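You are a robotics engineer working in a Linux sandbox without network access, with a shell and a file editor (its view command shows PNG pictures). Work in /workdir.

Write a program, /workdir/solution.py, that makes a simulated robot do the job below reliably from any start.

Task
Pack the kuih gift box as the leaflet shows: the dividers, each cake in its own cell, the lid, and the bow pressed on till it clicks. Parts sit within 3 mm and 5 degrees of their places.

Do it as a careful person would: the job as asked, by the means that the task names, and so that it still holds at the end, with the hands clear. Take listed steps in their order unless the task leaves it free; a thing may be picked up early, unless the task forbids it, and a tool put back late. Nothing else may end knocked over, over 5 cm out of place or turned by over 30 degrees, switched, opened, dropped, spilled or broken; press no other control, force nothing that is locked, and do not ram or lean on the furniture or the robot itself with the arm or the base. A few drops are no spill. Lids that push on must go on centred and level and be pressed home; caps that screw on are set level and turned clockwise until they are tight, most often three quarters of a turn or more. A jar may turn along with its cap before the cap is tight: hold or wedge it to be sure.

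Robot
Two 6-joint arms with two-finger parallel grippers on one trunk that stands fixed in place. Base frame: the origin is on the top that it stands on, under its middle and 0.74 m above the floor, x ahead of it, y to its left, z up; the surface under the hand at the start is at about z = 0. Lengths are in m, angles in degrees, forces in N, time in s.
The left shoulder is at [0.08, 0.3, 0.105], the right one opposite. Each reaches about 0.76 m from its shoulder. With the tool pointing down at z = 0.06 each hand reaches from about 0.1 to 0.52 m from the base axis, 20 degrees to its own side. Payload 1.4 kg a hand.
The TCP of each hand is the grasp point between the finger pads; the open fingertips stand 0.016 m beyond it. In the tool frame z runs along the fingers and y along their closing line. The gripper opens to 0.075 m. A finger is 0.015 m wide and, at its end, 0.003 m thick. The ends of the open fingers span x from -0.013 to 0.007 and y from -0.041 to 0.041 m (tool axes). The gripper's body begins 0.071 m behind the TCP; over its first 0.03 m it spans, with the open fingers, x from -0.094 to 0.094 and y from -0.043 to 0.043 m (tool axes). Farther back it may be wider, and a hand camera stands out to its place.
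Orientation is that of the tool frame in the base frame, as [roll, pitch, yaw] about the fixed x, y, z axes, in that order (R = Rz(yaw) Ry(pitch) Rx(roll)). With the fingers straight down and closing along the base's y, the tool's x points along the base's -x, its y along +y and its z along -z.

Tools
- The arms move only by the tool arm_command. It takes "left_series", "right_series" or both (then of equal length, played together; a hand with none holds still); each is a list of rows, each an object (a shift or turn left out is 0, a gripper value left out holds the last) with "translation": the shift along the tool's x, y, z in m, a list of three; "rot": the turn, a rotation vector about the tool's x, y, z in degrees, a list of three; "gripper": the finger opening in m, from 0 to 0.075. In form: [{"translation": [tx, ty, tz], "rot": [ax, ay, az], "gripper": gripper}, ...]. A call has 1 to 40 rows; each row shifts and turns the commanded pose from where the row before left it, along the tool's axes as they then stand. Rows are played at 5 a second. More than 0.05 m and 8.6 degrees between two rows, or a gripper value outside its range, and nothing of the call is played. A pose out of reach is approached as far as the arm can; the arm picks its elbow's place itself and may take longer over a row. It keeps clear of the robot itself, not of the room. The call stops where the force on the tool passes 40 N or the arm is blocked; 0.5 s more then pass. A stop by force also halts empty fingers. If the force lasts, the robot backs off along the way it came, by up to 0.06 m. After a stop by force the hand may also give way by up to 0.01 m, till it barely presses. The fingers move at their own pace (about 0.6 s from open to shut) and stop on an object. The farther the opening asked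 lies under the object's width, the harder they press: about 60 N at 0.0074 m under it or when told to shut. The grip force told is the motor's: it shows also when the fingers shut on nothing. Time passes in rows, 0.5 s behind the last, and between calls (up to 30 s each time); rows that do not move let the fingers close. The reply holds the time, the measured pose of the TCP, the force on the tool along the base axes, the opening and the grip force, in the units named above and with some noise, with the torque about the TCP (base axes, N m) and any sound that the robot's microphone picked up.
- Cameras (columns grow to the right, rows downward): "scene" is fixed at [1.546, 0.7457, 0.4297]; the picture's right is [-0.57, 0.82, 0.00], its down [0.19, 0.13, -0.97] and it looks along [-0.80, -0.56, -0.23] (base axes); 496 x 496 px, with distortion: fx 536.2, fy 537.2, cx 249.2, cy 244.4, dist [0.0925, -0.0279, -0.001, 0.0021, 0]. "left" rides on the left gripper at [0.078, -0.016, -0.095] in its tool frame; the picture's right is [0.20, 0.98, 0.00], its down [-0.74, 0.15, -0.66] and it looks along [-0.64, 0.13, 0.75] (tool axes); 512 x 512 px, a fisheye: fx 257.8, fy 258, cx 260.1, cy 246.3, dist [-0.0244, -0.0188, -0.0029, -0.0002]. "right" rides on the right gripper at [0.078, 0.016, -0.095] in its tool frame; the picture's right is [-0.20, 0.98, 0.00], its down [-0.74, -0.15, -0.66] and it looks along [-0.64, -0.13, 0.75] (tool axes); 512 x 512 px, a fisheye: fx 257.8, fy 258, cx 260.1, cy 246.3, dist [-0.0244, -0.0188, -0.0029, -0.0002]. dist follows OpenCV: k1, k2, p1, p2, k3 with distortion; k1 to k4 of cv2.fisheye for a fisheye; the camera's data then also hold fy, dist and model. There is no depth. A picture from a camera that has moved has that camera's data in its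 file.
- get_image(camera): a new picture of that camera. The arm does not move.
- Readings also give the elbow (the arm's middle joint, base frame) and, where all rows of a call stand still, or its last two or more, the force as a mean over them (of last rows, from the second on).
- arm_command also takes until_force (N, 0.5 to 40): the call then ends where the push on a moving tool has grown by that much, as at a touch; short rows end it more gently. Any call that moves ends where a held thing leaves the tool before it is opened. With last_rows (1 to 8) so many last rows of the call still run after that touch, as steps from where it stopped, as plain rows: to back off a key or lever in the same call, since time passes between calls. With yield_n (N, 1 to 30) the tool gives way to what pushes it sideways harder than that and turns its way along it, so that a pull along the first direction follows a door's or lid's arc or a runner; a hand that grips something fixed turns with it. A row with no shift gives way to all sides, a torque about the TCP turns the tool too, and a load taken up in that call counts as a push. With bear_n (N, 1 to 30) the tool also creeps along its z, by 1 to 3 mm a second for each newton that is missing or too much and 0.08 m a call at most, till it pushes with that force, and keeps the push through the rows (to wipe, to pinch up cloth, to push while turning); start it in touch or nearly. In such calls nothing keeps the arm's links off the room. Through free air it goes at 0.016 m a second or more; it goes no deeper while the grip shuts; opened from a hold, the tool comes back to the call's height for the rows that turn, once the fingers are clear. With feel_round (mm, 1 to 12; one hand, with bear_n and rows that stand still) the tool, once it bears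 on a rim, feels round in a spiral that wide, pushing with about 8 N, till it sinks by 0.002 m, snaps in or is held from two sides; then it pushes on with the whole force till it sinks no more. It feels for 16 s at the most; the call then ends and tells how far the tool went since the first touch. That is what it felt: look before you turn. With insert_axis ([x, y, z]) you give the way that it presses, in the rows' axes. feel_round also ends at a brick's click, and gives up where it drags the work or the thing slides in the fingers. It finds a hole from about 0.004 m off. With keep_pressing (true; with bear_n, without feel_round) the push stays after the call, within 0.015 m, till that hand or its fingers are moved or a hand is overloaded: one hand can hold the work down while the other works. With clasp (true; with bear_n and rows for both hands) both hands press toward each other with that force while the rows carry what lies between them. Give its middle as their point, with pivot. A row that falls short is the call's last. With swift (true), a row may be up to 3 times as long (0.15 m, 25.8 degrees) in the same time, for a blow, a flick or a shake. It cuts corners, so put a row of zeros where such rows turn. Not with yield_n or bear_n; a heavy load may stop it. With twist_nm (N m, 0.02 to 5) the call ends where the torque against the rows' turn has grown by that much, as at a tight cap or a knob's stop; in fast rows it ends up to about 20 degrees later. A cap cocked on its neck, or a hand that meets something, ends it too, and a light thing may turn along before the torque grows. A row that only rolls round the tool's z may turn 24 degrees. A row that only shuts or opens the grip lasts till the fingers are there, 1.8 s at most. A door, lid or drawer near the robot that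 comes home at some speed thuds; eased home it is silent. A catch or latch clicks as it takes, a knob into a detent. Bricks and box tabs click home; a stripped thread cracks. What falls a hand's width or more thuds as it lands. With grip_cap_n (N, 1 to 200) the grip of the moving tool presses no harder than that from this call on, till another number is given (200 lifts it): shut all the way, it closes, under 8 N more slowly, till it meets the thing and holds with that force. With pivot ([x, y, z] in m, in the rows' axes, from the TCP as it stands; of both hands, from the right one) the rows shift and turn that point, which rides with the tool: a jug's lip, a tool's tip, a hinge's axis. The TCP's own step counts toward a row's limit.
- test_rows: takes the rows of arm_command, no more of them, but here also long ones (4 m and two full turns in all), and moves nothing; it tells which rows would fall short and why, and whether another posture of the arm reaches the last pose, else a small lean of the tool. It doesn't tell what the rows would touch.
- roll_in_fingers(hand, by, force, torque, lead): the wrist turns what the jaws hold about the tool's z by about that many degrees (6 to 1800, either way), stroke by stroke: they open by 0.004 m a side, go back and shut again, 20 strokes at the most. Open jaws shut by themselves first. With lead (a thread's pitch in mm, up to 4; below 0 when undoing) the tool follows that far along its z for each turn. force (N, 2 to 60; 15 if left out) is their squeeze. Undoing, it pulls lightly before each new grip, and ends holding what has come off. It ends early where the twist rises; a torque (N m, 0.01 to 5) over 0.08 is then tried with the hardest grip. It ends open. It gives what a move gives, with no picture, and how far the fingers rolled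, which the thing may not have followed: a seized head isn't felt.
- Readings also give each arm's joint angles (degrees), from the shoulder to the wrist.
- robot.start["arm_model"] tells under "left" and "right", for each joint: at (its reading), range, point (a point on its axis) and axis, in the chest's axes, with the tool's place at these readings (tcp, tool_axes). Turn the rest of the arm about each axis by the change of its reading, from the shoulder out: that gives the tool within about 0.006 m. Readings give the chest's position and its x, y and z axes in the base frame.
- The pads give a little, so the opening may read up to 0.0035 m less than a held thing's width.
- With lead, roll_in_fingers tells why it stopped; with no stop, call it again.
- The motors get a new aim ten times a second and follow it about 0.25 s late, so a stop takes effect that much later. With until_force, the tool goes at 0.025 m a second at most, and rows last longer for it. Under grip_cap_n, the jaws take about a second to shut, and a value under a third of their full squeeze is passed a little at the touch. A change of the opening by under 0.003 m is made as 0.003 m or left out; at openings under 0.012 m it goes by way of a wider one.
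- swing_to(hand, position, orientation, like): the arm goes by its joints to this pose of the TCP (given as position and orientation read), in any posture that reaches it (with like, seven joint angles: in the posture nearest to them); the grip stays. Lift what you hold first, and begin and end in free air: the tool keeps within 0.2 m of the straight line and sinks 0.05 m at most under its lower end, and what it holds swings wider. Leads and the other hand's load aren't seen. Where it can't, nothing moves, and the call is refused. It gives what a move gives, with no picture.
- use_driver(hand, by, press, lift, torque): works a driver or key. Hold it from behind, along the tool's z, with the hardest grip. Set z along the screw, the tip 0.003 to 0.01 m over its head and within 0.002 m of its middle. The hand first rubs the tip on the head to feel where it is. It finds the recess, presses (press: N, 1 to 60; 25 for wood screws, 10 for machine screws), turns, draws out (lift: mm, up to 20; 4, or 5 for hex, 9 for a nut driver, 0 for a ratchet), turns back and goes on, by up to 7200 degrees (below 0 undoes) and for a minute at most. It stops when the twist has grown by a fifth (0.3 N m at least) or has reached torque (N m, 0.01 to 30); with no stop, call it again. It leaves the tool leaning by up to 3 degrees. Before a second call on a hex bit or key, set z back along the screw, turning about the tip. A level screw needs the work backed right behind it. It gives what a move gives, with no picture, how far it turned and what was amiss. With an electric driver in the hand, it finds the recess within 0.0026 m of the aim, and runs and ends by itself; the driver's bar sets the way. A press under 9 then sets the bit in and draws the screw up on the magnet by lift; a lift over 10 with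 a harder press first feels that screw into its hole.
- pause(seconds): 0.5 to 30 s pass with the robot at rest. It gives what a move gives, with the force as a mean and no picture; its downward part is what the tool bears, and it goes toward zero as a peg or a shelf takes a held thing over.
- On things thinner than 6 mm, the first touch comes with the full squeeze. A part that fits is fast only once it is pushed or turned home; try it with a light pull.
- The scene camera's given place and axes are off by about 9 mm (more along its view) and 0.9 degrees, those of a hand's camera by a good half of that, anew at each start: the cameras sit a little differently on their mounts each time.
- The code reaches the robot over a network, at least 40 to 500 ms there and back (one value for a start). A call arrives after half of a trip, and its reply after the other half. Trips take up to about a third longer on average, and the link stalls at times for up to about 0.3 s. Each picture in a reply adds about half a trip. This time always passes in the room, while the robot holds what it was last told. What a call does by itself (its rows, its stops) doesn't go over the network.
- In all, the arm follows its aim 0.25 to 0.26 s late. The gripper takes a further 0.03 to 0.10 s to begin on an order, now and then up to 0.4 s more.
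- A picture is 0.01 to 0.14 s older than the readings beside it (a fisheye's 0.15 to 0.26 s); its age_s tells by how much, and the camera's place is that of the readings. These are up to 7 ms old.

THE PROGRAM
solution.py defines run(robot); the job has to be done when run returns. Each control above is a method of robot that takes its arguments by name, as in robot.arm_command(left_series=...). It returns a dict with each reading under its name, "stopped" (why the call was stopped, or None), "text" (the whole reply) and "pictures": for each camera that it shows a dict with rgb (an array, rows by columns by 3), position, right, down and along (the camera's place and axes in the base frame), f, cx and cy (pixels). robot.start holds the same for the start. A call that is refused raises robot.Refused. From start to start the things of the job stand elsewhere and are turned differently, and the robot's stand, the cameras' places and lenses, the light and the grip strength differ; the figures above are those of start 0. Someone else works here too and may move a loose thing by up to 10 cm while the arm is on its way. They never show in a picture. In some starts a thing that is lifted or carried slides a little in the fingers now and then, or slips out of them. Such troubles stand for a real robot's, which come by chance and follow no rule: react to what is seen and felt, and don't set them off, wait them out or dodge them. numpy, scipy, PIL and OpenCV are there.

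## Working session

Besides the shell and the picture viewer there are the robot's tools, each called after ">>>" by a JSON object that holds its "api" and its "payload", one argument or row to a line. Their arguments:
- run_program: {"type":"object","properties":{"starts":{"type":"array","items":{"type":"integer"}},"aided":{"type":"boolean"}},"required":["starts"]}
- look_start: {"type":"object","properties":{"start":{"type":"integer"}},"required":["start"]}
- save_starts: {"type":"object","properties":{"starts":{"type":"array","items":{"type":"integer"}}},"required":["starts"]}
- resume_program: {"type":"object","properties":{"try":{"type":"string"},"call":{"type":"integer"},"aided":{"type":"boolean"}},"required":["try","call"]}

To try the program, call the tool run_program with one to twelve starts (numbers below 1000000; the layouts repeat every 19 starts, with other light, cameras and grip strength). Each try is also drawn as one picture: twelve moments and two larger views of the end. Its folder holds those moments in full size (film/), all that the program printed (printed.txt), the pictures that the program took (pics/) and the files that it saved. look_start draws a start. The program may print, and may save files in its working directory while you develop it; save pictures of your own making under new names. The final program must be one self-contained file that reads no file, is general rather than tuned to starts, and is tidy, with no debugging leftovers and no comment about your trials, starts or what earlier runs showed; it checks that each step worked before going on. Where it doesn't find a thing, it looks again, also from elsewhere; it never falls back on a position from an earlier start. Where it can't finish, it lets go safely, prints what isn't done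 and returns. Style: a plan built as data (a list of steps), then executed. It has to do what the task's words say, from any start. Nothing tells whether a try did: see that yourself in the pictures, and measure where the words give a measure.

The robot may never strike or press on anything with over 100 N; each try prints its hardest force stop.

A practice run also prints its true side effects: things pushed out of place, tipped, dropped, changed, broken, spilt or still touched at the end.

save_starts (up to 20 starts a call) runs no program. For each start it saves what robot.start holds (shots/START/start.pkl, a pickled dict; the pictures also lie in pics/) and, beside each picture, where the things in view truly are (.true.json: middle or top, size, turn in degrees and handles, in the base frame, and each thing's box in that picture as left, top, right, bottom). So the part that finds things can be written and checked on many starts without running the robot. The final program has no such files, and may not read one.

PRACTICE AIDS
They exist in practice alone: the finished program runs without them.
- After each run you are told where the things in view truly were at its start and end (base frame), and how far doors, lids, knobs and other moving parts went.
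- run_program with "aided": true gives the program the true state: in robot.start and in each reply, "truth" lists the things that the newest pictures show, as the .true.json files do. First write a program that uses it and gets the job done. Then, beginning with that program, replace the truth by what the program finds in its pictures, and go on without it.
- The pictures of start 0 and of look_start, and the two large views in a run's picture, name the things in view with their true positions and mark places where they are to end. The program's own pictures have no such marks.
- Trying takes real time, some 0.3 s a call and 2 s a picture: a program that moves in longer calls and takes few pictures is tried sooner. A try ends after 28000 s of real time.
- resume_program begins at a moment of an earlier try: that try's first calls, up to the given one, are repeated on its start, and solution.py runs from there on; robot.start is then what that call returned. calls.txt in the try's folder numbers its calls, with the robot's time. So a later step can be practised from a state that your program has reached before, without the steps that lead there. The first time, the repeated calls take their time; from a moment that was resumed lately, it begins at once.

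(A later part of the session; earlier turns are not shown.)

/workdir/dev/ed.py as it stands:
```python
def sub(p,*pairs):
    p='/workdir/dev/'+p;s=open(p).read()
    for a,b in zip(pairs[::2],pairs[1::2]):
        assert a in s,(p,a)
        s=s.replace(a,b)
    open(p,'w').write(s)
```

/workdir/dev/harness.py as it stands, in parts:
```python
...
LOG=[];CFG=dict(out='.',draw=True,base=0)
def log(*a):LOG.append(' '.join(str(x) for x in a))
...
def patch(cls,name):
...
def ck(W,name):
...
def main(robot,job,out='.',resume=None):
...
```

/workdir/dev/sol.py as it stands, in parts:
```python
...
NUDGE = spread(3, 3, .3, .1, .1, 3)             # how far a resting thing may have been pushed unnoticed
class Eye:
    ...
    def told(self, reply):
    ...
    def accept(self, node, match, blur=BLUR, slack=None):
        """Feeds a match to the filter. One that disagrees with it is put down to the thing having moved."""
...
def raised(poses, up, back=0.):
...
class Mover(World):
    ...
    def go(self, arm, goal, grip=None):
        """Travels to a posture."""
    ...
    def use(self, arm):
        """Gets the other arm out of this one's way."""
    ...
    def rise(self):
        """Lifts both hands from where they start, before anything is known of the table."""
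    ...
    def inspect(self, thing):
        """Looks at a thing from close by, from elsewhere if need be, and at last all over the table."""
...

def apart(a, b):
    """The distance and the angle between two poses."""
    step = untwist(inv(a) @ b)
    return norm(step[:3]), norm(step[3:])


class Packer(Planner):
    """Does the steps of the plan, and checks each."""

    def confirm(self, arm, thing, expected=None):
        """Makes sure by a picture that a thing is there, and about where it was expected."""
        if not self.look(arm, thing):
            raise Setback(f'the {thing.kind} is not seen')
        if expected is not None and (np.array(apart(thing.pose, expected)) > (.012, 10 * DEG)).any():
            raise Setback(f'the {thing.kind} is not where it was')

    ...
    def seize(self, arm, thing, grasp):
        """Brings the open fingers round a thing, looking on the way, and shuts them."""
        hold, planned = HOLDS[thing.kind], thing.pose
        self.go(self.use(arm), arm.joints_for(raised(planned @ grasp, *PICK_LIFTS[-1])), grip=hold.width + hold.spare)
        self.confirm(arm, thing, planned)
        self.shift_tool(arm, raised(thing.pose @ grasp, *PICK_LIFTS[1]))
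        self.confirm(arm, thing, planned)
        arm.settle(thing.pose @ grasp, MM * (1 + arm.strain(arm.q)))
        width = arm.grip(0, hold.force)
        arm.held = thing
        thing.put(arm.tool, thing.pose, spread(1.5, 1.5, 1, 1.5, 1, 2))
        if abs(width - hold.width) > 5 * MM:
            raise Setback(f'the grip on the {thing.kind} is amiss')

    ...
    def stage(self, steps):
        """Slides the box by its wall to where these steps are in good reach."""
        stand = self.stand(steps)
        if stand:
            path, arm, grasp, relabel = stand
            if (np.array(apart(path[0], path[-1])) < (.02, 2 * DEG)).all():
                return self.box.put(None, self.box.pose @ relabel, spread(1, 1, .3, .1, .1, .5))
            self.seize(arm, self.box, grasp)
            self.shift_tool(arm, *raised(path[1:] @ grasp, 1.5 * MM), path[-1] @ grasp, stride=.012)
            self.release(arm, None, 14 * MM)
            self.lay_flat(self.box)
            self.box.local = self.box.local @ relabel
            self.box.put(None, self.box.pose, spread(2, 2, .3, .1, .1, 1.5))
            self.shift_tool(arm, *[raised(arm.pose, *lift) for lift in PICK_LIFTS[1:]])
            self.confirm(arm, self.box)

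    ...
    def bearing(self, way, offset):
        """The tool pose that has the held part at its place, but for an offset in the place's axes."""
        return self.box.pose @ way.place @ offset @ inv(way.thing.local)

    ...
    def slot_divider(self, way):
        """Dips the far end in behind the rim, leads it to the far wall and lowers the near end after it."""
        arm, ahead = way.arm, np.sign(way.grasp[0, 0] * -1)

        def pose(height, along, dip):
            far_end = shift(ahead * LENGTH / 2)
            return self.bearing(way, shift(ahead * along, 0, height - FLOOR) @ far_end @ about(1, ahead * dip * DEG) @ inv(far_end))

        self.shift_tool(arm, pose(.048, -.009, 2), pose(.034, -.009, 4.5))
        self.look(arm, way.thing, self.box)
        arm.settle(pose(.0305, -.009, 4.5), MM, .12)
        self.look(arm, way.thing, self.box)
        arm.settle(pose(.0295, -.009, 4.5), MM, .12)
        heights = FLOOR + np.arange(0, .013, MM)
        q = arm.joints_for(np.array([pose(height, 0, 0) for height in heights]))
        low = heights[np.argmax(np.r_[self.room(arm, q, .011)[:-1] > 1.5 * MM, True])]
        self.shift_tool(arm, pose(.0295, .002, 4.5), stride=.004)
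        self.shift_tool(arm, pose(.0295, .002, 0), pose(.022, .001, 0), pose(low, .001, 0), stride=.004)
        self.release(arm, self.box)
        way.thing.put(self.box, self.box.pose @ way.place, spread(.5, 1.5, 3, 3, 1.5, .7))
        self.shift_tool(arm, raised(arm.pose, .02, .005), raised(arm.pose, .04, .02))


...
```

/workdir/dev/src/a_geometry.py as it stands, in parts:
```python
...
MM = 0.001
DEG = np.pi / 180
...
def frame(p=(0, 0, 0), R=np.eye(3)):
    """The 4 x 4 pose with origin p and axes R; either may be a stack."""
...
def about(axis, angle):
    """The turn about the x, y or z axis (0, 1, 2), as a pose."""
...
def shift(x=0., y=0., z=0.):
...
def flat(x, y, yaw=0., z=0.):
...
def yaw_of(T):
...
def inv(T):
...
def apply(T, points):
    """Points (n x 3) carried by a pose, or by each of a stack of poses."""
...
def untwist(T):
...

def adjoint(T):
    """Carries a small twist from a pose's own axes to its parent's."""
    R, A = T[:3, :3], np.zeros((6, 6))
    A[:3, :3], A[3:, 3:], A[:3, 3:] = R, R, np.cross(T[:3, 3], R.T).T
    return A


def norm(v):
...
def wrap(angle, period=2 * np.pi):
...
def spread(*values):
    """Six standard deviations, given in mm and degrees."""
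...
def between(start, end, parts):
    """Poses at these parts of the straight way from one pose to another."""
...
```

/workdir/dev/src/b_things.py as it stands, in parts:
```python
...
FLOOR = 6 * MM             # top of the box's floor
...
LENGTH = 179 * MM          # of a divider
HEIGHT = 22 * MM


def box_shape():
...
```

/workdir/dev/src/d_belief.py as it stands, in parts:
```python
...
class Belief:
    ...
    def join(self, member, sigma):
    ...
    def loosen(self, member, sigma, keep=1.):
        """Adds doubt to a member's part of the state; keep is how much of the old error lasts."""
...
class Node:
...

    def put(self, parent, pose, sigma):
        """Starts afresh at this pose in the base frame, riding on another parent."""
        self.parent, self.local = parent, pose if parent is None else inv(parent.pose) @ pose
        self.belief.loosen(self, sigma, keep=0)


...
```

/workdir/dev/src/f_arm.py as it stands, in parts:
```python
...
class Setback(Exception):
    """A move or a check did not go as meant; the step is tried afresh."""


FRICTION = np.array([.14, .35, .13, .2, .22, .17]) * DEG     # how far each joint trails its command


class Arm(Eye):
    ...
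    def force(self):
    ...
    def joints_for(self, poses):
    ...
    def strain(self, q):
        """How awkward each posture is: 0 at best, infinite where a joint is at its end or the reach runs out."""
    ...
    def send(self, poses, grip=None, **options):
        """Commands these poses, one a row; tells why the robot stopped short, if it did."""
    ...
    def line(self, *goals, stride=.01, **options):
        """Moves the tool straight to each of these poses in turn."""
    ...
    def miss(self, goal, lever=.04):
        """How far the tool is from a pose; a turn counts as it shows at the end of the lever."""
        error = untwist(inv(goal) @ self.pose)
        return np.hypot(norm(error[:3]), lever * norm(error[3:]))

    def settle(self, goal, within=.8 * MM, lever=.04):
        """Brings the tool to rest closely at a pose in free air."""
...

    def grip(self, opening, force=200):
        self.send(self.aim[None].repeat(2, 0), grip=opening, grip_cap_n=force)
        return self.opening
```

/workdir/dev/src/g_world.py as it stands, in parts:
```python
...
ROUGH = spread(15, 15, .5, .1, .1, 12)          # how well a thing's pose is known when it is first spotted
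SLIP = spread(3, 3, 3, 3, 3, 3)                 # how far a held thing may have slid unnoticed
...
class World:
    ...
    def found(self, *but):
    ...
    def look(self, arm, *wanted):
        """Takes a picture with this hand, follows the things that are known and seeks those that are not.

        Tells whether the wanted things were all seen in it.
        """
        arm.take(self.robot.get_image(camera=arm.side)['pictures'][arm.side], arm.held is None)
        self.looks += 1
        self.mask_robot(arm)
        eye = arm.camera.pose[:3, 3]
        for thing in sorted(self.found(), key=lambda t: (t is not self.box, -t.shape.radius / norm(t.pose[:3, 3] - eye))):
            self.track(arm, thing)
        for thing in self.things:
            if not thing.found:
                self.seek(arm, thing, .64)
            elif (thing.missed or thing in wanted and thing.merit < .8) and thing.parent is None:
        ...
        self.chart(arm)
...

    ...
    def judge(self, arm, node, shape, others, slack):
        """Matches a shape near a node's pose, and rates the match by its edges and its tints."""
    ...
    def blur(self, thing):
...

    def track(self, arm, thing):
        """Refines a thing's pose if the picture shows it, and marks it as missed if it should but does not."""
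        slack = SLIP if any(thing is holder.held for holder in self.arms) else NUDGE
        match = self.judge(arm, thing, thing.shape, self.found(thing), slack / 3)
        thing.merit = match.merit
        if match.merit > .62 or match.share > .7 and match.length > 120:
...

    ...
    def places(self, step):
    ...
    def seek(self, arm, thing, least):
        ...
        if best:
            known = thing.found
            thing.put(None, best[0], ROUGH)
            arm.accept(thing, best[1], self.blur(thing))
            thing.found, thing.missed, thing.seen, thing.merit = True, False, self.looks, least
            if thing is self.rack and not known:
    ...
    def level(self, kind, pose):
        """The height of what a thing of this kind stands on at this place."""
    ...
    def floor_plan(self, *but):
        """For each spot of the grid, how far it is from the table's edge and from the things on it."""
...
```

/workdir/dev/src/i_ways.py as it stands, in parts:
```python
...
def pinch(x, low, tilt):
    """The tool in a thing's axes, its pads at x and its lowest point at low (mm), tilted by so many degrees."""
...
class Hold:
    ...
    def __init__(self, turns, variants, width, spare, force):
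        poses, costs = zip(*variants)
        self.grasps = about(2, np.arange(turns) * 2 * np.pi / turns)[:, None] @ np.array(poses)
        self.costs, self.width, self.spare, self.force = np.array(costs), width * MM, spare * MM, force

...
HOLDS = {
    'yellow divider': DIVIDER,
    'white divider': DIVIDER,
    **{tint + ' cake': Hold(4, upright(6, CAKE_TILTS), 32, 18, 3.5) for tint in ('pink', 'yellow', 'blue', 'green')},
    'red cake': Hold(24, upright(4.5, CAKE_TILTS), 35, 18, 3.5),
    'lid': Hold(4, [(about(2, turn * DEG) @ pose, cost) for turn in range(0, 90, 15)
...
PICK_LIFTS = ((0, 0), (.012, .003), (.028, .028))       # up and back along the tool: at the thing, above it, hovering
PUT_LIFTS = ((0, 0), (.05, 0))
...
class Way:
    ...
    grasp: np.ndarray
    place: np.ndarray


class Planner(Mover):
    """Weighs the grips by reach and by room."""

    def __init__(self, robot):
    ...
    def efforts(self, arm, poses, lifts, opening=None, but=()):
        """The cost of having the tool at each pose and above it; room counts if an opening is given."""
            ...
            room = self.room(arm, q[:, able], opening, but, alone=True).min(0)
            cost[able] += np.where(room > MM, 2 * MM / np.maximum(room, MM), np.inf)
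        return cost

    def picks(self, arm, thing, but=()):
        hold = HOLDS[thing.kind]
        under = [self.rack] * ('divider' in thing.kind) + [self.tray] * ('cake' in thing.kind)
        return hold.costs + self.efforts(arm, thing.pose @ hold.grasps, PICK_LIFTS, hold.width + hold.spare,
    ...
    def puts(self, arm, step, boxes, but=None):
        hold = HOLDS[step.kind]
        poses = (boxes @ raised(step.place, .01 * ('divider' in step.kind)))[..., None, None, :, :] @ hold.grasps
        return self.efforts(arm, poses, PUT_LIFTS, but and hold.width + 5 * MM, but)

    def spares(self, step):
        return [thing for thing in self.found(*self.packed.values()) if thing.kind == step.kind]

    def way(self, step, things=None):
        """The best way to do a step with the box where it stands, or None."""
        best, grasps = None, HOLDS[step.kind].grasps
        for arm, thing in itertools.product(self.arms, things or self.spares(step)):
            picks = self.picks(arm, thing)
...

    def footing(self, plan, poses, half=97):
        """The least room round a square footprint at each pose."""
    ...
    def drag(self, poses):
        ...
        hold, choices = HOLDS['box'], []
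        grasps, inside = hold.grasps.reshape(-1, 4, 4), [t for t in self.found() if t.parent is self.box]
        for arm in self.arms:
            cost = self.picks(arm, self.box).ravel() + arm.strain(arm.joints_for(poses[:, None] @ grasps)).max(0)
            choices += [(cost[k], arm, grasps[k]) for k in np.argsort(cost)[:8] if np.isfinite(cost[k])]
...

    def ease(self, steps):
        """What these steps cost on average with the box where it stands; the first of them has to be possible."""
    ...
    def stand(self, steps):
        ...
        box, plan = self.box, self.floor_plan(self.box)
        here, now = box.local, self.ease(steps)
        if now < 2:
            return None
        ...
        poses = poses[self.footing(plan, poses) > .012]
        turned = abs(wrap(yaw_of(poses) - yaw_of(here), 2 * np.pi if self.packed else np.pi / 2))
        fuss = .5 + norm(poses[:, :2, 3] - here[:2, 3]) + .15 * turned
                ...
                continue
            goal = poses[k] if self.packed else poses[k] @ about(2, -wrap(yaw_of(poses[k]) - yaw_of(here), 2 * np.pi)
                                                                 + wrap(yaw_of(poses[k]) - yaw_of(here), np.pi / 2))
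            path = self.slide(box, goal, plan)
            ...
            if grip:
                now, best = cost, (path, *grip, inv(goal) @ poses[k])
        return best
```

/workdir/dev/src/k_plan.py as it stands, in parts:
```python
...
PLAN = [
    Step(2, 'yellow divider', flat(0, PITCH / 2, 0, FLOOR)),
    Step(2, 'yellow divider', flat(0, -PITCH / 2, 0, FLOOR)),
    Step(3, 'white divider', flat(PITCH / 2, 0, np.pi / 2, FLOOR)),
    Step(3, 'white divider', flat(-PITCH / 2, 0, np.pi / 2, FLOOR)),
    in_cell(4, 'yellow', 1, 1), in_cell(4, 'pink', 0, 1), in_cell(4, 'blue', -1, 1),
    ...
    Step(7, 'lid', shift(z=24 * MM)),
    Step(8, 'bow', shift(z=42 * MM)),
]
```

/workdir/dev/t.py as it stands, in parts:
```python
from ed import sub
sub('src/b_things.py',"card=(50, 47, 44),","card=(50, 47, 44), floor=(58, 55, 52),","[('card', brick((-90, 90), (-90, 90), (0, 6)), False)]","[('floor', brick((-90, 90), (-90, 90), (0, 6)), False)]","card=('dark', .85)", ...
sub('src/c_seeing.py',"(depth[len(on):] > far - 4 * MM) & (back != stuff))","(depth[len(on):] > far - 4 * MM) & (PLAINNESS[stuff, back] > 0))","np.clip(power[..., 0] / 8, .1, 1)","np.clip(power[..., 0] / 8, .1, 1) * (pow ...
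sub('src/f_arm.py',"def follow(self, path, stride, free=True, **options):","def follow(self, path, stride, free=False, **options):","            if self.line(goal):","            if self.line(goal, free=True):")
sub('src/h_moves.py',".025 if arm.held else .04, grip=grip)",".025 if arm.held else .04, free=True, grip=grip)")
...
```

```bash
cd /workdir/dev; python3 - <<'E'
from ed import sub
sub('src/f_arm.py','''    """A move or a check did not go as meant; the step is tried afresh."""
''','''    """A move or a check did not go as meant; the things in doubt are looked for and the step is tried afresh."""

    def __init__(self, what, *doubted):
        super().__init__(what)
        self.doubted = doubted
''',
'''        """How far the tool is from a pose; a turn counts as it shows at the end of the lever."""
        error = untwist(inv(goal) @ self.pose)
        return np.hypot(norm(error[:3]), lever * norm(error[3:]))
''','''        """How far the tool is from a pose; height counts half, a turn as it shows at the end of the lever."""
        return np.hypot(norm((goal - self.pose)[:3, 3] * [1, 1, .5]), lever * apart(goal, self.pose)[1])
''',
'''    def grip(self''','''    def press(self, force):
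        """Leans straight down, harder and harder, till the tool bears this force or something clicks."""
        self.heard = ''
        for _ in range(16):
            depth = np.clip((force + 2 - self.force[2]) / STIFFNESS, 3 * MM, 8 * MM)
            if self.send((shift(z=-depth) @ self.aim)[None].repeat(3, 0)) or 'click' in self.heard or self.force[2] > force:
                break
        self.send(between(self.aim, shift(z=-2 * MM) @ self.told(self.reply), [.25, .5, .75, 1]))
        return 'click' in self.heard

    def grip(self''',
"# how far each joint trails its command\n","# how far each joint trails its command\nSTIFFNESS = 550                                              # of the arm in touch (N a metre)\n")
sub('src/a_geometry.py','''def adjoint(T):''','''def apart(a, b):
    """The distance and the angle between two poses."""
    step = untwist(inv(a) @ b)
    return np.array([norm(step[:3]), norm(step[3:])])


def adjoint(T):''')
sub('src/g_world.py','''            self.track(arm, thing)
''','''            self.track(arm, thing, thing in wanted)
''',
'''    def track(self, arm, thing):''','''    def holder(self, thing):
        return next((arm for arm in self.arms if arm.held is thing), None)

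    def track(self, arm, thing, wanted):''',
'''        slack = SLIP if any(thing is holder.held for holder in self.arms) else NUDGE
        match = self.judge(arm, thing, thing.shape, self.found(thing), slack / 3)
''','''        slack = SLIP if self.holder(thing) or thing.parent is self.box else NUDGE
        match = self.judge(arm, thing, thing.shape, self.found(thing), slack / 3)
        if wanted and match.merit < .8:
            wide = self.judge(arm, thing, thing.shape, self.found(thing), 2.5 * slack)
            if wide.merit > max(match.merit + .08, .62):
                match = wide
                self.belief.loosen(thing, 2.5 * slack)
''',
'''            known = thing.found
            thing.put(None, best[0], ROUGH)
            arm.accept(thing, best[1], self.blur(thing))
''','''            known, yaw = thing.found, yaw_of(thing.pose)
            thing.put(None, best[0], ROUGH)
            arm.accept(thing, best[1], self.blur(thing))
            if known and thing is self.box:
                thing.relabel(np.round((yaw - yaw_of(thing.pose)) / (np.pi / 2)) * np.pi / 2)
''')
sub('src/d_belief.py','''    def put(self, parent''','''    def relabel(self, turn):
        """Turns the node's axes about their z, as a symmetric thing allows."""
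        cover, A = self.belief.cover, adjoint(about(2, -turn))
        self.local = self.local @ about(2, turn)
        cover[self.slot] = A @ cover[self.slot]
        cover[:, self.slot] = cover[:, self.slot] @ A.T

    def put(self, parent''')
sub('src/i_ways.py','''    def picks(self, arm, thing, but=()):
        hold = HOLDS[thing.kind]
''','''    def grasps(self, thing):
        """The tool's possible poses in a thing's axes, by turn and variant; a held thing has but one variant."""
        hold = HOLDS[thing.kind]
        return hold.turns @ inv(thing.local) if self.holder(thing) else hold.grasps

    def picks(self, arm, thing, but=()):
        hold = HOLDS[thing.kind]
        if self.holder(thing):
            return np.where((np.arange(len(hold.turns))[:, None] == 0) & (arm.held is thing), 0, np.inf)
''',
'''        self.grasps = about(2, np.arange(turns) * 2 * np.pi / turns)[:, None] @ np.array(poses)
''','''        self.turns = about(2, np.arange(turns) * 2 * np.pi / turns)[:, None]
        self.grasps = self.turns @ np.array(poses)
''',
'''        hold = HOLDS[step.kind]
        poses = (boxes @ raised(step.place, .01 * ('divider' in step.kind)))[..., None, None, :, :] @ hold.grasps
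        return self.efforts(arm, poses, PUT_LIFTS, but and hold.width + 5 * MM, but)

    def spares(self, step):
''','''        places = boxes @ raised(step.place, .008 * ('divider' in step.kind))
        poses = places[..., None, None, :, :] @ self.grasps(self.spares(step)[0])
        return self.efforts(arm, poses, PUT_LIFTS, but and HOLDS[step.kind].width + 5 * MM, but)

    def spares(self, step):
        """The parts that may serve for a step: the one that it has begun with, or else those not yet packed."""
        if step in self.packed:
            return [self.packed[step]]
''',
'''        best, grasps = None, HOLDS[step.kind].grasps
''','''        best, grasps = None, self.grasps(self.spares(step)[0])
''',
"np.where(room > MM, 2 * MM /","np.where(room > MM, 3 * MM /",
'''        for arm in self.arms:
            cost = self.picks(arm, self.box)''','''        for arm in (arm for arm in self.arms if arm.held is None):
            cost = self.picks(arm, self.box)''',
"2 * np.pi if self.packed else np.pi / 2))","2 * np.pi if inside else np.pi / 2))",
"goal = poses[k] if self.packed else poses[k] @ about(2, -wrap(yaw_of(poses[k]) - yaw_of(here), 2 * np.pi)\n                                                                 + wrap(yaw_of(poses[k]) - yaw_of(here), np.pi / 2))",
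"relabel = 0 if inside else np.round((yaw_of(poses[k]) - yaw_of(here)) / (np.pi / 2)) * np.pi / 2\n            goal = poses[k] @ about(2, -relabel)",
"(path, *grip, inv(goal) @ poses[k])","(path, *grip, relabel)",
"        here, now = box.local, self.ease(steps)\n","        here, now, inside = box.local, self.ease(steps), self.contents()\n",
"grasps, inside = hold.grasps.reshape(-1, 4, 4), [t for t in self.found() if t.parent is self.box]","grasps, inside = hold.grasps.reshape(-1, 4, 4), self.contents()",
'''    def footing(self''','''    def contents(self):
        return [thing for thing in self.found() if thing.parent is self.box]

    def footing(self''',
'''    def ease(self''','''    def haul(self):
        """How best to draw the lid nearer with the fingertips on its top: the arm, its poses and the lid's, or None."""
        lid, choices = self.lid, []
        here, plan, parts = lid.local, self.floor_plan(lid), np.linspace(0, 1, 9)
        for arm, turn, far in itertools.product(self.arms, np.arange(-45, 46, 15) * DEG, np.arange(.05, .25, .03)):
            heading = np.arctan2(*(here[:3, 3] - arm.chain.base)[1::-1])
            pull = -about(2, heading + turn)[:3, 0]
            path = frame(parts[:, None] * far * pull) @ here
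            room = self.footing(plan, path)
            if (room >= np.minimum(room[0] - 2 * MM, .012)).all():
                lid.local = path[-1]
                choices.append((min(self.picks(arm, lid).min(), 20) + 20 * max(norm(path[-1, :3, 3] - arm.chain.base) - .6, 0)
                                + 3 * far + abs(turn), arm, heading, pull, path))
                lid.local = here
        for _, arm, heading, pull, path in sorted(choices, key=lambda choice: choice[0]):
            spots = path[:, :3, 3] + pull * min(.075 / abs(pull @ here[:3, :2]).max(), .1)
            for first, last in itertools.combinations_with_replacement((20, 30, 38, 45, 50, 55), 2):
                tips = np.array([pinch(0, 16, tilt) for tilt in last + (first - last) * parts])
                poses = frame(spots) @ about(2, heading) @ tips
                q = arm.joints_for(np.r_[poses, raised(poses[[0, -1]], *PICK_LIFTS[-1])])
                if arm.strain(q).max() < 1 and self.room(arm, q, 0, (lid,), alone=True).min() > 7 * MM:
                    return arm, poses, path

    def ease(self''')
E
cat > src/j_work.py <<'E'
# ---------------------------------------------------------------- the work

TRIES = 7
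SET_DOWN = spread(1.5, 1.5, 1.5, 1, 1, 2)       # how far a thing may move as the fingers shut on it or let it go
ON_TABLE = spread(2, 2, .3, .1, .1, 1.5)


class Packer(Planner):
    """Does the steps of the plan, and checks each."""

    def confirm(self, arm, *things):
        """Makes sure by a picture that these things are there, and about where they were thought to be."""
        expected = [thing.pose for thing in things]
        self.look(arm, *things)
        for thing, pose in zip(things, expected):
            if thing.seen != self.looks:
                raise Setback(f'the {thing.kind} is not seen', thing)
            if thing.parent is not arm.tool and self.astray(thing, pose, .012, 10 * DEG):
                raise Setback(f'the {thing.kind} is not where it was')

    @staticmethod
    def astray(thing, pose, *limits):
        """Whether a thing is farther from a pose than a distance or an angle, in all turns of its symmetry."""
        turns = len(HOLDS[thing.kind].turns)
        spin = yaw_of(inv(pose) @ thing.pose)
        return (apart(pose @ about(2, spin - wrap(spin, 2 * np.pi / turns) * (turns < 8)), thing.pose) > limits).any()

    def shift_tool(self, arm, *goals, stride=.01):
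        if arm.line(*goals, stride=stride):
            raise Setback('the hand was stopped')

    def back_off(self, arm):
        """Lifts the tool clear: straight up, or backward too where the reach runs out."""
        upward = raised(arm.pose, .05)
        if arm.strain(arm.joints_for(upward)) < .6:
            self.shift_tool(arm, upward)
        else:
            self.shift_tool(arm, *[raised(arm.pose, *lift) for lift in PICK_LIFTS[1:]], stride=.008)

    def seize(self, arm, thing, grasp):
        """Brings the open fingers round a thing, looking on the way, and shuts them."""
        hold = HOLDS[thing.kind]
        self.go(self.use(arm), arm.joints_for(raised(thing.pose @ grasp, *PICK_LIFTS[-1])), grip=hold.width + hold.spare)
        self.confirm(arm, thing)
        self.shift_tool(arm, raised(thing.pose @ grasp, *PICK_LIFTS[1]))
        self.confirm(arm, thing)
        arm.settle(thing.pose @ grasp, MM * (1 + arm.strain(arm.q)))
        width = arm.grip(0, hold.force)
        if not .35 * hold.width < width > hold.width - 6 * MM or width > hold.width + 4 * MM:
            arm.grip(hold.width + hold.spare)
            raise Setback(f'the grip on the {thing.kind} is amiss', thing)
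        arm.held, thing.home = thing, thing.pose
        thing.put(arm.tool, thing.pose, SET_DOWN)

    def release(self, arm, parent, spare=8 * MM):
        thing, arm.held = arm.held, None
        thing.put(parent, thing.pose, SET_DOWN)
        arm.grip(HOLDS[thing.kind].width + spare)

    def lay_flat(self, thing, doubt):
        pose = thing.pose
        thing.put(None, flat(*pose[:2, 3], yaw_of(pose), self.level(thing.kind, pose)), doubt)

    def stage(self, steps):
        """Slides the box by its wall to where these steps are in good reach."""
        stand = self.stand(steps)
        if stand:
            path, arm, grasp, relabel = stand
            if (apart(path[0], path[-1]) > (.02, 2 * DEG)).any():
                self.seize(arm, self.box, grasp)
                self.shift_tool(arm, *raised(path[1:] @ grasp, 1.5 * MM), path[-1] @ grasp, stride=.012)
                self.release(arm, None, 14 * MM)
                self.lay_flat(self.box, ON_TABLE)
                self.back_off(arm)
                self.confirm(arm, self.box)
            self.box.relabel(relabel)

    def draw_lid(self):
        """Draws the lid nearer with the shut fingertips bearing lightly on its top."""
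        haul = self.haul()
        if haul is None:
            raise Setback('the lid is out of reach', self.lid)
        arm, poses, path = haul
        self.go(self.use(arm), arm.joints_for(raised(poses[0], *PICK_LIFTS[-1])), grip=0)
        self.confirm(arm, self.lid)
        self.shift_tool(arm, raised(poses[0], *PICK_LIFTS[1]), raised(poses[0], -6 * MM))
        self.lid.put(None, path[-1], ROUGH)
        self.shift_tool(arm, *raised(poses[1:], -9 * MM), stride=.008)
        self.back_off(arm)
        self.inspect(self.lid)

    def bearing(self, way, offset):
        """The tool pose that has the held part at its place, but for an offset in the place's axes."""
        return self.seat(way.thing, way.place) @ offset @ inv(way.thing.local)

    def seat(self, thing, place):
        """A place in the base frame; the bow's goes by the lid as it truly sits."""
        pose = self.box.pose @ place
        return frame(apply(self.lid.pose, [(0, 0, STUD_FOOT)])[0], pose[:3, :3]) if thing is self.bow else pose

    def set_cake(self, way):
        arm = way.arm
        self.shift_tool(arm, self.bearing(way, shift(z=.05)), self.bearing(way, shift(z=.008)))
        self.look(arm, way.thing, self.box)
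        arm.settle(self.bearing(way, shift(z=.004)), .7 * MM)
        self.shift_tool(arm, self.bearing(way, shift(z=-MM)))
        self.release(arm, self.box)

    def slot_divider(self, way):
        """Dips the far end in behind the rim, leads it to the far wall and lowers the near end after it."""
        arm, ahead = way.arm, -np.sign(way.grasp[0, 0])

        def pose(height, along, dip):
            far_end = shift(ahead * LENGTH / 2)
            return self.bearing(way, shift(ahead * along, 0, height - FLOOR) @ far_end @ about(1, ahead * dip * DEG) @ inv(far_end))

        self.shift_tool(arm, pose(.05, -.009, 2), pose(.036, -.009, 4.5))
        for height in (.033, .032):
            self.confirm(arm, way.thing, self.box)
            arm.settle(pose(height, -.009, 4.5), MM, .12)
        heights = FLOOR + np.arange(0, .011, MM)
        q = arm.joints_for(np.array([pose(height, 0, 0) for height in heights]))
        low = heights[np.argmax(np.r_[self.room(arm, q, .011)[:-1] > MM, True])]
        self.shift_tool(arm, pose(.032, .002, 4.5), stride=.004)
        self.shift_tool(arm, pose(.031, .002, 0), pose(.022, .001, 0), pose(low - 2 * MM, .001, 0), stride=.004)
        self.release(arm, self.box)
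        way.thing.put(self.box, self.box.pose @ way.place, spread(.5, 1.5, 3, 3, 1.5, .7))

    def press_on(self, way):
        """Lowers the lid or the bow onto its seat, centred and level, and presses it home."""
        arm, under = way.arm, self.lid if way.thing is self.bow else self.box
        self.shift_tool(arm, self.bearing(way, shift(z=.024)))
        for height in (.019, .018):
            self.confirm(arm, way.thing, under)
            arm.settle(self.bearing(way, shift(z=height)), .7 * MM, way.thing.shape.radius)
        self.shift_tool(arm, self.bearing(way, shift(z=.004)), stride=.004)
        way.thing.clicked = arm.press(33)
        self.release(arm, self.box, 14 * MM)

    def sits(self, step):
        """Whether the step's part is seen at its place; before saying no, looks again from elsewhere."""
        thing = self.packed[step]
        for again in (False, True):
            if again or thing.seen != self.looks or 'divider' in step.kind:
                self.inspect(thing)
            if not self.astray(thing, self.seat(thing, step.place), 2.2 * MM, 3.5 * DEG):
                return True
        return False

    def pack(self, step, ahead):
        """Takes a part, brings it to its place and checks it there."""
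        if step in self.packed and self.packed[step].parent is self.box and self.sits(step):
            return
        way = self.way(step)
        if step.kind == 'lid' and self.lid.parent is None and not (way and way.cost < 1.5):
            self.draw_lid()
            way = self.way(step)
        if way is None:
            self.stage([step] + [later for later in ahead if later.family == step.family])
            way = self.way(step)
        if way is None:
            raise Setback(f'there is no way to take the {step.kind} to its place', *self.spares(step))
        arm, thing = way.arm, way.thing
        if arm.held is None:
            self.seize(arm, thing, way.grasp)
            self.packed[step] = thing
            self.back_off(arm)
            self.confirm(arm, thing)
        self.go(self.use(arm), arm.joints_for(self.bearing(way, shift(z=PUT_LIFTS[-1][0]))))
        self.confirm(arm, thing, self.lid if thing is self.bow else self.box)
        dict(divider=self.slot_divider, cake=self.set_cake, lid=self.press_on, bow=self.press_on)[step.family](way)
        self.back_off(arm)
        self.look(arm, thing, self.box)
        if not self.sits(step):
            raise Setback(f'the {step.kind} does not sit right')

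    def recover(self, doubted):
        """Gets the hands clear after a setback, and looks for what is in doubt."""
        for arm in self.arms:
            thing = arm.held
            if thing is self.box:
                self.release(arm, None, 14 * MM)
                self.lay_flat(thing, ON_TABLE)
            elif thing and arm.grip(0, HOLDS[thing.kind].force) < .35 * HOLDS[thing.kind].width:
                arm.held, doubted = None, {thing, *doubted}
                self.lay_flat(thing, ROUGH)
            if arm.pose[2, 3] < .07:
                self.back_off(arm)
        for thing in doubted:
            if not self.holder(thing):
                self.inspect(thing)

    def persist(self, job, *details):
        """Does a job, and takes it up afresh after a setback."""
        doubted = None
        for _ in range(TRIES):
            try:
                if doubted is not None:
                    self.recover(doubted)
                return job(*details)
            except (Setback, self.robot.Refused) as setback:
                print('Setback:', setback)
                doubted = getattr(setback, 'doubted', ())
        raise Setback('too many setbacks')

    def do(self, plan, k):
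        step, ahead = plan[k], plan[k + 1:]
        if step.family in ('divider', 'cake') and step.family != plan[k - 1].family:
            self.persist(self.stage, [step] + [later for later in ahead if later.family == step.family])
        self.persist(self.pack, step, ahead)
E
python3 - <<'E'
from ed import sub
sub('src/k_plan.py',"    place: np.ndarray\n","    place: np.ndarray\n\n    @property\n    def family(self):\n        return self.kind.split()[-1]\n",
"shift(z=42 * MM)","shift(z=24 * MM + STUD_FOOT)")
sub('src/b_things.py',"HEIGHT = 22 * MM\n","HEIGHT = 22 * MM\nSTUD_FOOT = 17.6 * MM      # where the bow rests, over the lid's lower edge\n")
E
cat >> harness.py <<'E'
@patch(Packer,'way')
def _(f,W,step,things=None):
    w=f(W,step,things)
    if things is None:log('WAY',step.kind,w and '%s %.1f tilt %.0f at %s'%(w.arm.side,w.cost,np.arccos(-w.grasp[2,2])/DEG,w.grasp[:3,3]*1e3))
    return w
@patch(Packer,'sits')
def _(f,W,step):
    r=f(W,step);t=W.packed[step];e=untwist(inv(W.seat(t,step.place))@t.pose);T=inv(W.seat(t,step.place))@t.pose
    log('SITS',step.kind,r,T[:3,3]*1e3,'tilt %.1f yaw %.1f'%(np.arccos(min(T[2,2],1))/DEG,wrap(yaw_of(T),np.pi/2)/DEG));return r
@patch(Packer,'stand')
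def _(f,W,steps):
    t=time.process_time();r=f(W,steps)
    log('STAND',len(steps),r and '%s %s %.0f -> %s %.0f rel %.0f'%(r[1].side,r[0][0,:2,3]*1e3,yaw_of(r[0][0])/DEG,r[0][-1,:2,3]*1e3,yaw_of(r[0][-1])/DEG,r[3]/DEG),'%.0fs'%(time.process_time()-t));return r
def steps(W,ks):
    for k in ks:ck(W,k);W.do(PLAN,k)
    print('; '.join(l[5:] for l in LOG if l.startswith('SITS')))
E
cat > x3.py <<'E'
import sys;sys.path.insert(0,'/workdir/dev')
from harness import *
def job(W):
    W.rise();W.persist(W.survey);steps(W,[13,14])
def run(robot):main(robot,job)
E
python3 build.py x3.py
```

```text
(no output)
```

>>> {"api": "run_program", "payload": {
  "starts": [2]
}}

```text
start 2: the program ran to its end; ended at 223 s after 129 calls; force stops 0; side effects: none; picture: runs/015_start2/film.png
truly, at the start (base frame, m): gift box middle [0.315, -0.266, 0.019], turned -40.0 degrees; yellow divider middle [0.115, -0.179, 0.017], turned -11.0 degrees; yellow divider middle [0.121, -0.148, 0.017], turned -11.0 degrees; white divider middle [0.127, -0.117, 0.017], turned -11.0 degrees; white divider middle [0.133, -0.085, 0.017], turned -11.0 degrees; yellow tapioca cake middle [0.552, -0.418, 0.018], turned -82.0 degrees; pink layer cake middle [0.473, -0.369, 0.018], turned -75.0 degrees; blue rice cake middle [0.567, -0.482, 0.018], turned -79.0 degrees; green rice cake middle [0.537, -0.354, 0.018], turned -72.0 degrees; red bean cake middle [0.503, -0.497, 0.017], turned -76.0 degrees; green rice cake middle [0.601, -0.339, 0.018], turned -80.0 degrees; blue rice cake middle [0.632, -0.467, 0.018], turned -73.0 degrees; pink layer cake middle [0.488, -0.433, 0.018], turned -77.0 degrees; yellow tapioca cake middle [0.617, -0.403, 0.018], turned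 -81.0 degrees; clear lid middle [0.317, 0.087, 0.016], turned 71.0 degrees; ribbon bow middle [0.456, -0.083, 0.018], turned 63.0 degrees
truly, at the end (base frame, m): gift box middle [0.315, -0.266, 0.019], turned -40.0 degrees; yellow divider middle [0.115, -0.179, 0.017], turned -11.0 degrees; yellow divider middle [0.121, -0.148, 0.017], turned -11.0 degrees; white divider middle [0.127, -0.117, 0.017], turned -11.0 degrees; white divider middle [0.133, -0.085, 0.017], turned -11.0 degrees; yellow tapioca cake middle [0.552, -0.418, 0.018], turned -82.0 degrees; pink layer cake middle [0.473, -0.369, 0.018], turned -75.0 degrees; blue rice cake middle [0.567, -0.482, 0.018], turned -79.0 degrees; green rice cake middle [0.537, -0.354, 0.018], turned -72.0 degrees; red bean cake middle [0.503, -0.497, 0.017], turned -76.0 degrees; green rice cake middle [0.601, -0.339, 0.018], turned -80.0 degrees; blue rice cake middle [0.632, -0.467, 0.018], turned -73.0 degrees; pink layer cake middle [0.488, -0.433, 0.018], turned -77.0 degrees; yellow tapioca cake middle [0.617, -0.403, 0.018], turned -81.0 degrees; clear lid middle [0.316, -0.266, 0.042], turned 50.0 degrees; ribbon bow middle [0.457, -0.082, 0.018], turned 68.0 degrees
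Setback: the grip on the bow is amiss
Setback: the grip on the bow is amiss
Setback: the grip on the bow is amiss
Setback: the grip on the bow is amiss
Setback: the grip on the bow is amiss
Setback: the grip on the bow is amiss
Setback: the grip on the bow is amiss
on.py", line 4, in job
    W.rise();W.persist(W.survey);steps(W,[13,14])
                                 ~~~~~^^^^^^^^^^^
  File "/workdir/dev/harness.py", line 85, in steps
    for k in ks:ck(W,k);W.do(PLAN,k)
                        ~~~~^^^^^^^^
  File "/workdir/dev/sol.py", line 1732, in do
    self.persist(self.pack, step, ahead)
    ~~~~~~~~~~~~^^^^^^^^^^^^^^^^^^^^^^^^
  File "/workdir/dev/sol.py", line 1726, in persist
    raise Setback('too many setbacks')
sol.Setback: too many setbacks

real 223s cpu 32s looks 37 calls 129
```

```bash
cd /workdir/dev; sed -n '/CK 13/,$p' ../runs/015_start2/log.txt | cut -c1-170 | head -70
```

```text
CK 13 22
WAY lid right 0.5 tilt 18 at [ 1.   3.6 35. ]
  23 t48 l 4 p [254.6 337.8 326.5] lag [ 0.5 -1.  -0.2] F [-0.6 -0.8 -1.3] w15.0 g0.2   miss [ 0.1  1.1 -0.7] 0.4
  24 t52 r 17 p [312.5  78.6  89. ] lag [ 0.2  1.1 -1.8] F [-0.8 -0.8  0.3] w37.9 g0.0   miss [ 0.   0.3 -0.1] 0.3
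look 10 right lid:99/1652/4952/124  
  26 t55 r 7 p [315.3  85.6  48.7] lag [ 0.2 -0.7 -2.6] F [-2.5 -5.1  0.1] w37.9 g0.0   miss [-1.2  1.2 -0.7] 0.2
look 11 right lid:97/1695/5839/132  
  28 t57 r 4 p [315.9  85.8  34.6] lag [ 0.8 -0.6 -3.3] F [-0.4 -1.4  0.6] w37.9 g0.1   miss [-0.4  0.1  0.1] 0.1
  29 t58 r 3 p [316.   85.6  34.6] lag [ 0.7 -0.7 -2.3] F [-1.  -0.9  0.2] w37.9 g0.0   miss [-0.4 -0.   0.1] 0.1
  30 t59 r 2 p [316.4  85.3  36.9] lag [ 0.1 -0.4 -4.5] F [-1.2 -2.2  0.5] w15.0 g57.4  
  31 t62 r 8 p [314.4  82.7  80.7] lag [2.3 1.9 7.9] F [-2.3 -3.4 -3.5] w14.9 g58.1   miss [-1.9 -2.5 -6.3] 1.3
look 12 right lid:98/1640/6201/125  inhand [   7.5    0.    36.5 -133.  -102.2   21.4]
  33 t67 r 20 p [ 313.5 -268.3  109.8] lag [ 2.7 -0.4  1.7] F [ 0.9  0.  -0.5] w14.9 g57.9   miss [-2.3  0.4 -0.8] 0.6
look 13 right lid:96/1630/6204/129 box:72/940/12196/38  inhand [   7.6    0.1   36.6 -132.9 -102.2   21.3]
  35 t70 r 5 p [ 313.8 -269.1   84. ] lag [ 1.7  0.6 -0.7] F [-0.3 -0.5  0.6] w14.9 g58.4   miss [-1.6 -0.6 -1.2] 0.7
look 14 right lid:95/1645/6203/129 box:72/990/13776/51  inhand [   7.6    0.2   36.6 -132.9 -102.2   21.3]
  37 t73 r 3 p [ 313.2 -269.6   78. ] lag [2.5 0.8 1.8] F [-1.1  0.  -1.7] w14.9 g58.0   miss [-2.4 -0.4 -2.1] 0.5
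  38 t74 r 3 p [ 313.8 -268.7   78.8] lag [3.  1.  2.6] F [-0.5 -1.4 -1.4] w14.9 g57.9   miss [-1.6 -0.2 -1.3] 0.4
  39 t76 r 3 p [ 314.  -268.9   78.8] lag [3.  0.7 2.7] F [-0.5 -0.1 -1.5] w14.9 g57.9   miss [-1.4 -0.4 -1.2] 0.3
  40 t77 r 3 p [ 315.5 -267.8   80.2] lag [ 1.4 -0.5  1.5] F [-0.8 -0.4 -1.6] w14.9 g58.1   miss [0.1 0.7 0.2] 0.2
  41 t78 r 3 p [ 315.6 -267.6   80.1] lag [ 0.  -0.5  0.8] F [ 1.5  0.4 -0.3] w14.9 g57.7   miss [0.3 0.2 0.1] 0.2
look 15 right lid:96/1635/6203/132 box:67/1095/14844/57  inhand [   7.6    0.2   36.6 -132.9 -102.2   21.3]
  43 t81 r 3 p [ 315.  -268.9   79.2] lag [ 0.8 -0.4 -0.2] F [1.2 0.  0.1] w14.9 g58.6   miss [-0.4 -0.3  0.1] 0.0
  44 t83 r 6 p [ 315.7 -268.8   65.2] lag [-0.3 -0.4 -2. ] F [-3.3 -1.3 -0.3] w14.9 g58.0   miss [0.2 0.5 0. ] 0.2
  45 t84 r 3 p [ 316.3 -268.7   61.3] lag [-0.8 -0.3 -6.1] F [ 0.3 -0.6  4.9] w14.9 g58.4  
  46 t85 r 3 p [ 316.2 -268.7   61. ] lag [ -0.7  -0.4 -13.8] F [ 1.4 -0.3 11.9] w14.9 g58.3  
  47 t86 r 3 p [ 316.1 -268.6   60.6] lag [ -0.7  -0.1 -21.4] F [-1.3 -0.5 16.7] w14.9 g58.2  
  48 t88 r 3 p [ 316.  -268.5   60.1] lag [ -0.6  -0.3 -28.9] F [-4.4 -1.1 22.5] w14.9 g57.8  
  49 t89 r 3 p [ 315.8 -268.6   57.4] lag [ -0.3  -0.3 -34.2] F [-4.5 -1.2 27.9] w15.0 g58.3  
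  50 t90 r 3 p [ 313.8 -268.7   55.3] lag [  1.7  -0.1 -40.1] F [-6.  -1.7 35.1] w15.0 g57.9  
  51 t92 r 4 p [ 316.2 -268.8   61.1] lag [-2.4 -0.3 -7.8] F [ 1.5 -2.   7.3] w15.0 g57.3  
  52 t94 r 2 p [ 316.2 -268.4   61.4] lag [-2.5 -0.1 -8.1] F [-0.1 -0.2 -0.2] w30.0 g0.0  
  53 t96 r 9 p [ 316.1 -268.8  112.4] lag [-0.2  0.6  1.2] F [-1.2 -0.6 -2. ] w30.0 g0.0   miss [-0.1 -0.6  0.8] 0.4
look 16 right lid:96/1635/5515/147 box:50/945/11275/42 MISSED box 
SITS lid True [-1.2 -0.7  0.3] tilt 0.3 yaw -0.2
CK 14 54
WAY bow right 0.5 tilt 20 at [ 1.   3.8 29.5]
  55 t100 r 10 p [450.6 -89.2  85.4] lag [-0.9 -0.1 -3.5] F [-1.4 -1.8 -0.8] w65.0 g0.1   miss [1.7 1.2 1.8] 0.5
look 17 right bow:96/202/2981/116 MISSED box 
  57 t103 r 7 p [455.7 -83.7  47.5] lag [-0.8 -0.8 -6.5] F [0.8 0.2 0.6] w65.0 g0.0   miss [0.3 1.2 3.3] 0.3
look 18 right bow:96/240/4115/114 MISSED box 
  59 t105 r 4 p [456.5 -83.7  31.6] lag [-0.4 -0.9 -5.3] F [0.3 0.2 0.8] w65.0 g0.1   miss [ 0.9 -0.5  2.2] 0.2
  60 t106 r 3 p [455.7 -84.6  29.7] lag [ 1.1 -1.3 -3.4] F [ 0.7 -0.1  0.6] w65.0 g0.0   miss [-0.6 -0.3  0.3] 0.1
  61 t109 r 2 p [456.9 -85.7  28.7] lag [-0.3 -0.2 -2.3] F [-3.7 -0.8 -1.1] w37.9 g6.5  
  62 t110 r 2 p [457.1 -86.   28.8] lag [-0.2 -0.4 -2.4] F [-0.5  1.3  0.3] w65.4 g0.1  
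SETBACK the grip on the bow is amiss <sol.Thing object at 0x7f499471e9f0>
  63 t112 r 8 p [457.  -85.7  79.6] lag [ 0.4 -1.4  2.3] F [-1.3 -1.2 -1.6] w65.4 g0.1   miss [ 0.3 -0.1  0.8] 0.4
  64 t115 r 9 p [446.7 -92.2  99.5] lag [-1.6 -0.7  1.3] F [ 1.   1.  -0.3] w65.4 g0.0   miss [0.2 0.5 0.5] 0.3
look 19 right  MISSED box 
  66 t118 r 7 p [457.5 -92.6 108.2] lag [-0.  -0.4 -2.8] F [-2.6 -1.2 -1.2] w65.4 g0.1   miss [-0.1 -0.3  0.7] 0.3
look 20 right bow:83/204/2582/115 MISSED box 
WAY bow right 0.5 tilt 20 at [ 1.   3.8 29.5]
  68 t121 r 7 p [450.3 -89.9  85. ] lag [-2.   1.2  0.8] F [1.8 1.5 1.4] w65.4 g0.0   miss [1.5 0.4 1.2] 0.5
look 21 right bow:98/200/2948/116 MISSED box 
  70 t124 r 7 p [455.3 -84.7  45.6] lag [-0.7  0.9 -4.5] F [-0.5 -0.4  0.8] w65.4 g0.1   miss [-0.2  0.4  1.3] 0.3
look 22 right bow:98/246/4127/114 MISSED box 
  72 t126 r 4 p [456.7 -84.   30.8] lag [-0.8  0.  -4.6] F [-0.4  0.   0.5] w65.4 g0.0   miss [0.2 0.5 1.4] 0.3
  73 t130 r 2 p [456.2 -84.4  28.1] lag [-0.9  1.6 -1.4] F [5.8 3.8 0. ] w29.3 g16.2  
  74 t131 r 2 p [456.  -84.2  27.8] lag [-0.1  0.3 -1.1] F [ 0.2 -0.4  0. ] w65.3 g0.0  
SETBACK the grip on the bow is amiss <sol.Thing object at 0x7f499471e9f0>
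  75 t134 r 8 p [455.6 -84.1  77. ] lag [0.  0.3 4.1] F [-2.3 -0.9 -1.1] w65.3 g0.0   miss [-0.  -0.5 -0.9] 0.3
  76 t136 r 7 p [453.5 -93.7 102.5] lag [ 1.3 -1.4  1.2] F [-0.9 -1.  -0.9] w65.3 g0.0   miss [-0.8 -0.1  1.9] 0.3
look 23 right bow:90/196/2682/116 MISSED box 
WAY bow right 0.5 tilt 20 at [ 1.   3.8 29.5]
  78 t139 r 7 p [449.5 -89.5  83.6] lag [-1.1  1.   2. ] F [1.7 0.3 0.9] w65.3 g0.1   miss [0.6 0.6 0.1] 0.4
look 24 right bow:98/202/2959/116 MISSED box 
  80 t142 r 7 p [456.  -84.4  45.7] lag [-1.6  0.7 -4.6] F [4.3 1.1 1.9] w65.3 g0.0   miss [0.6 0.6 1.5] 0.4
look 25 right bow:99/240/4169/113 MISSED box 
  82 t144 r 4 p [456.4 -84.3  29.7] lag [-0.7  0.3 -3.4] F [ 1.4 -0.7  1.2] w65.3 g0.2   miss [0.1 0.1 0.3] 0.1
  83 t148 r 2 p [455.8 -84.5  28.1] lag [-0.6  1.6 -1.8] F [-2.1 -0.2 -0.6] w29.0 g16.3  
```

```bash
cd /workdir/dev; R=../runs/015_start2; python3 mont.py $R/L012.jpg $R/L015.jpg $R/L016.jpg $R/L018.jpg $R/L019.jpg $R/L020.jpg -c 3 -s 0.5
```

```text
(no output)
```

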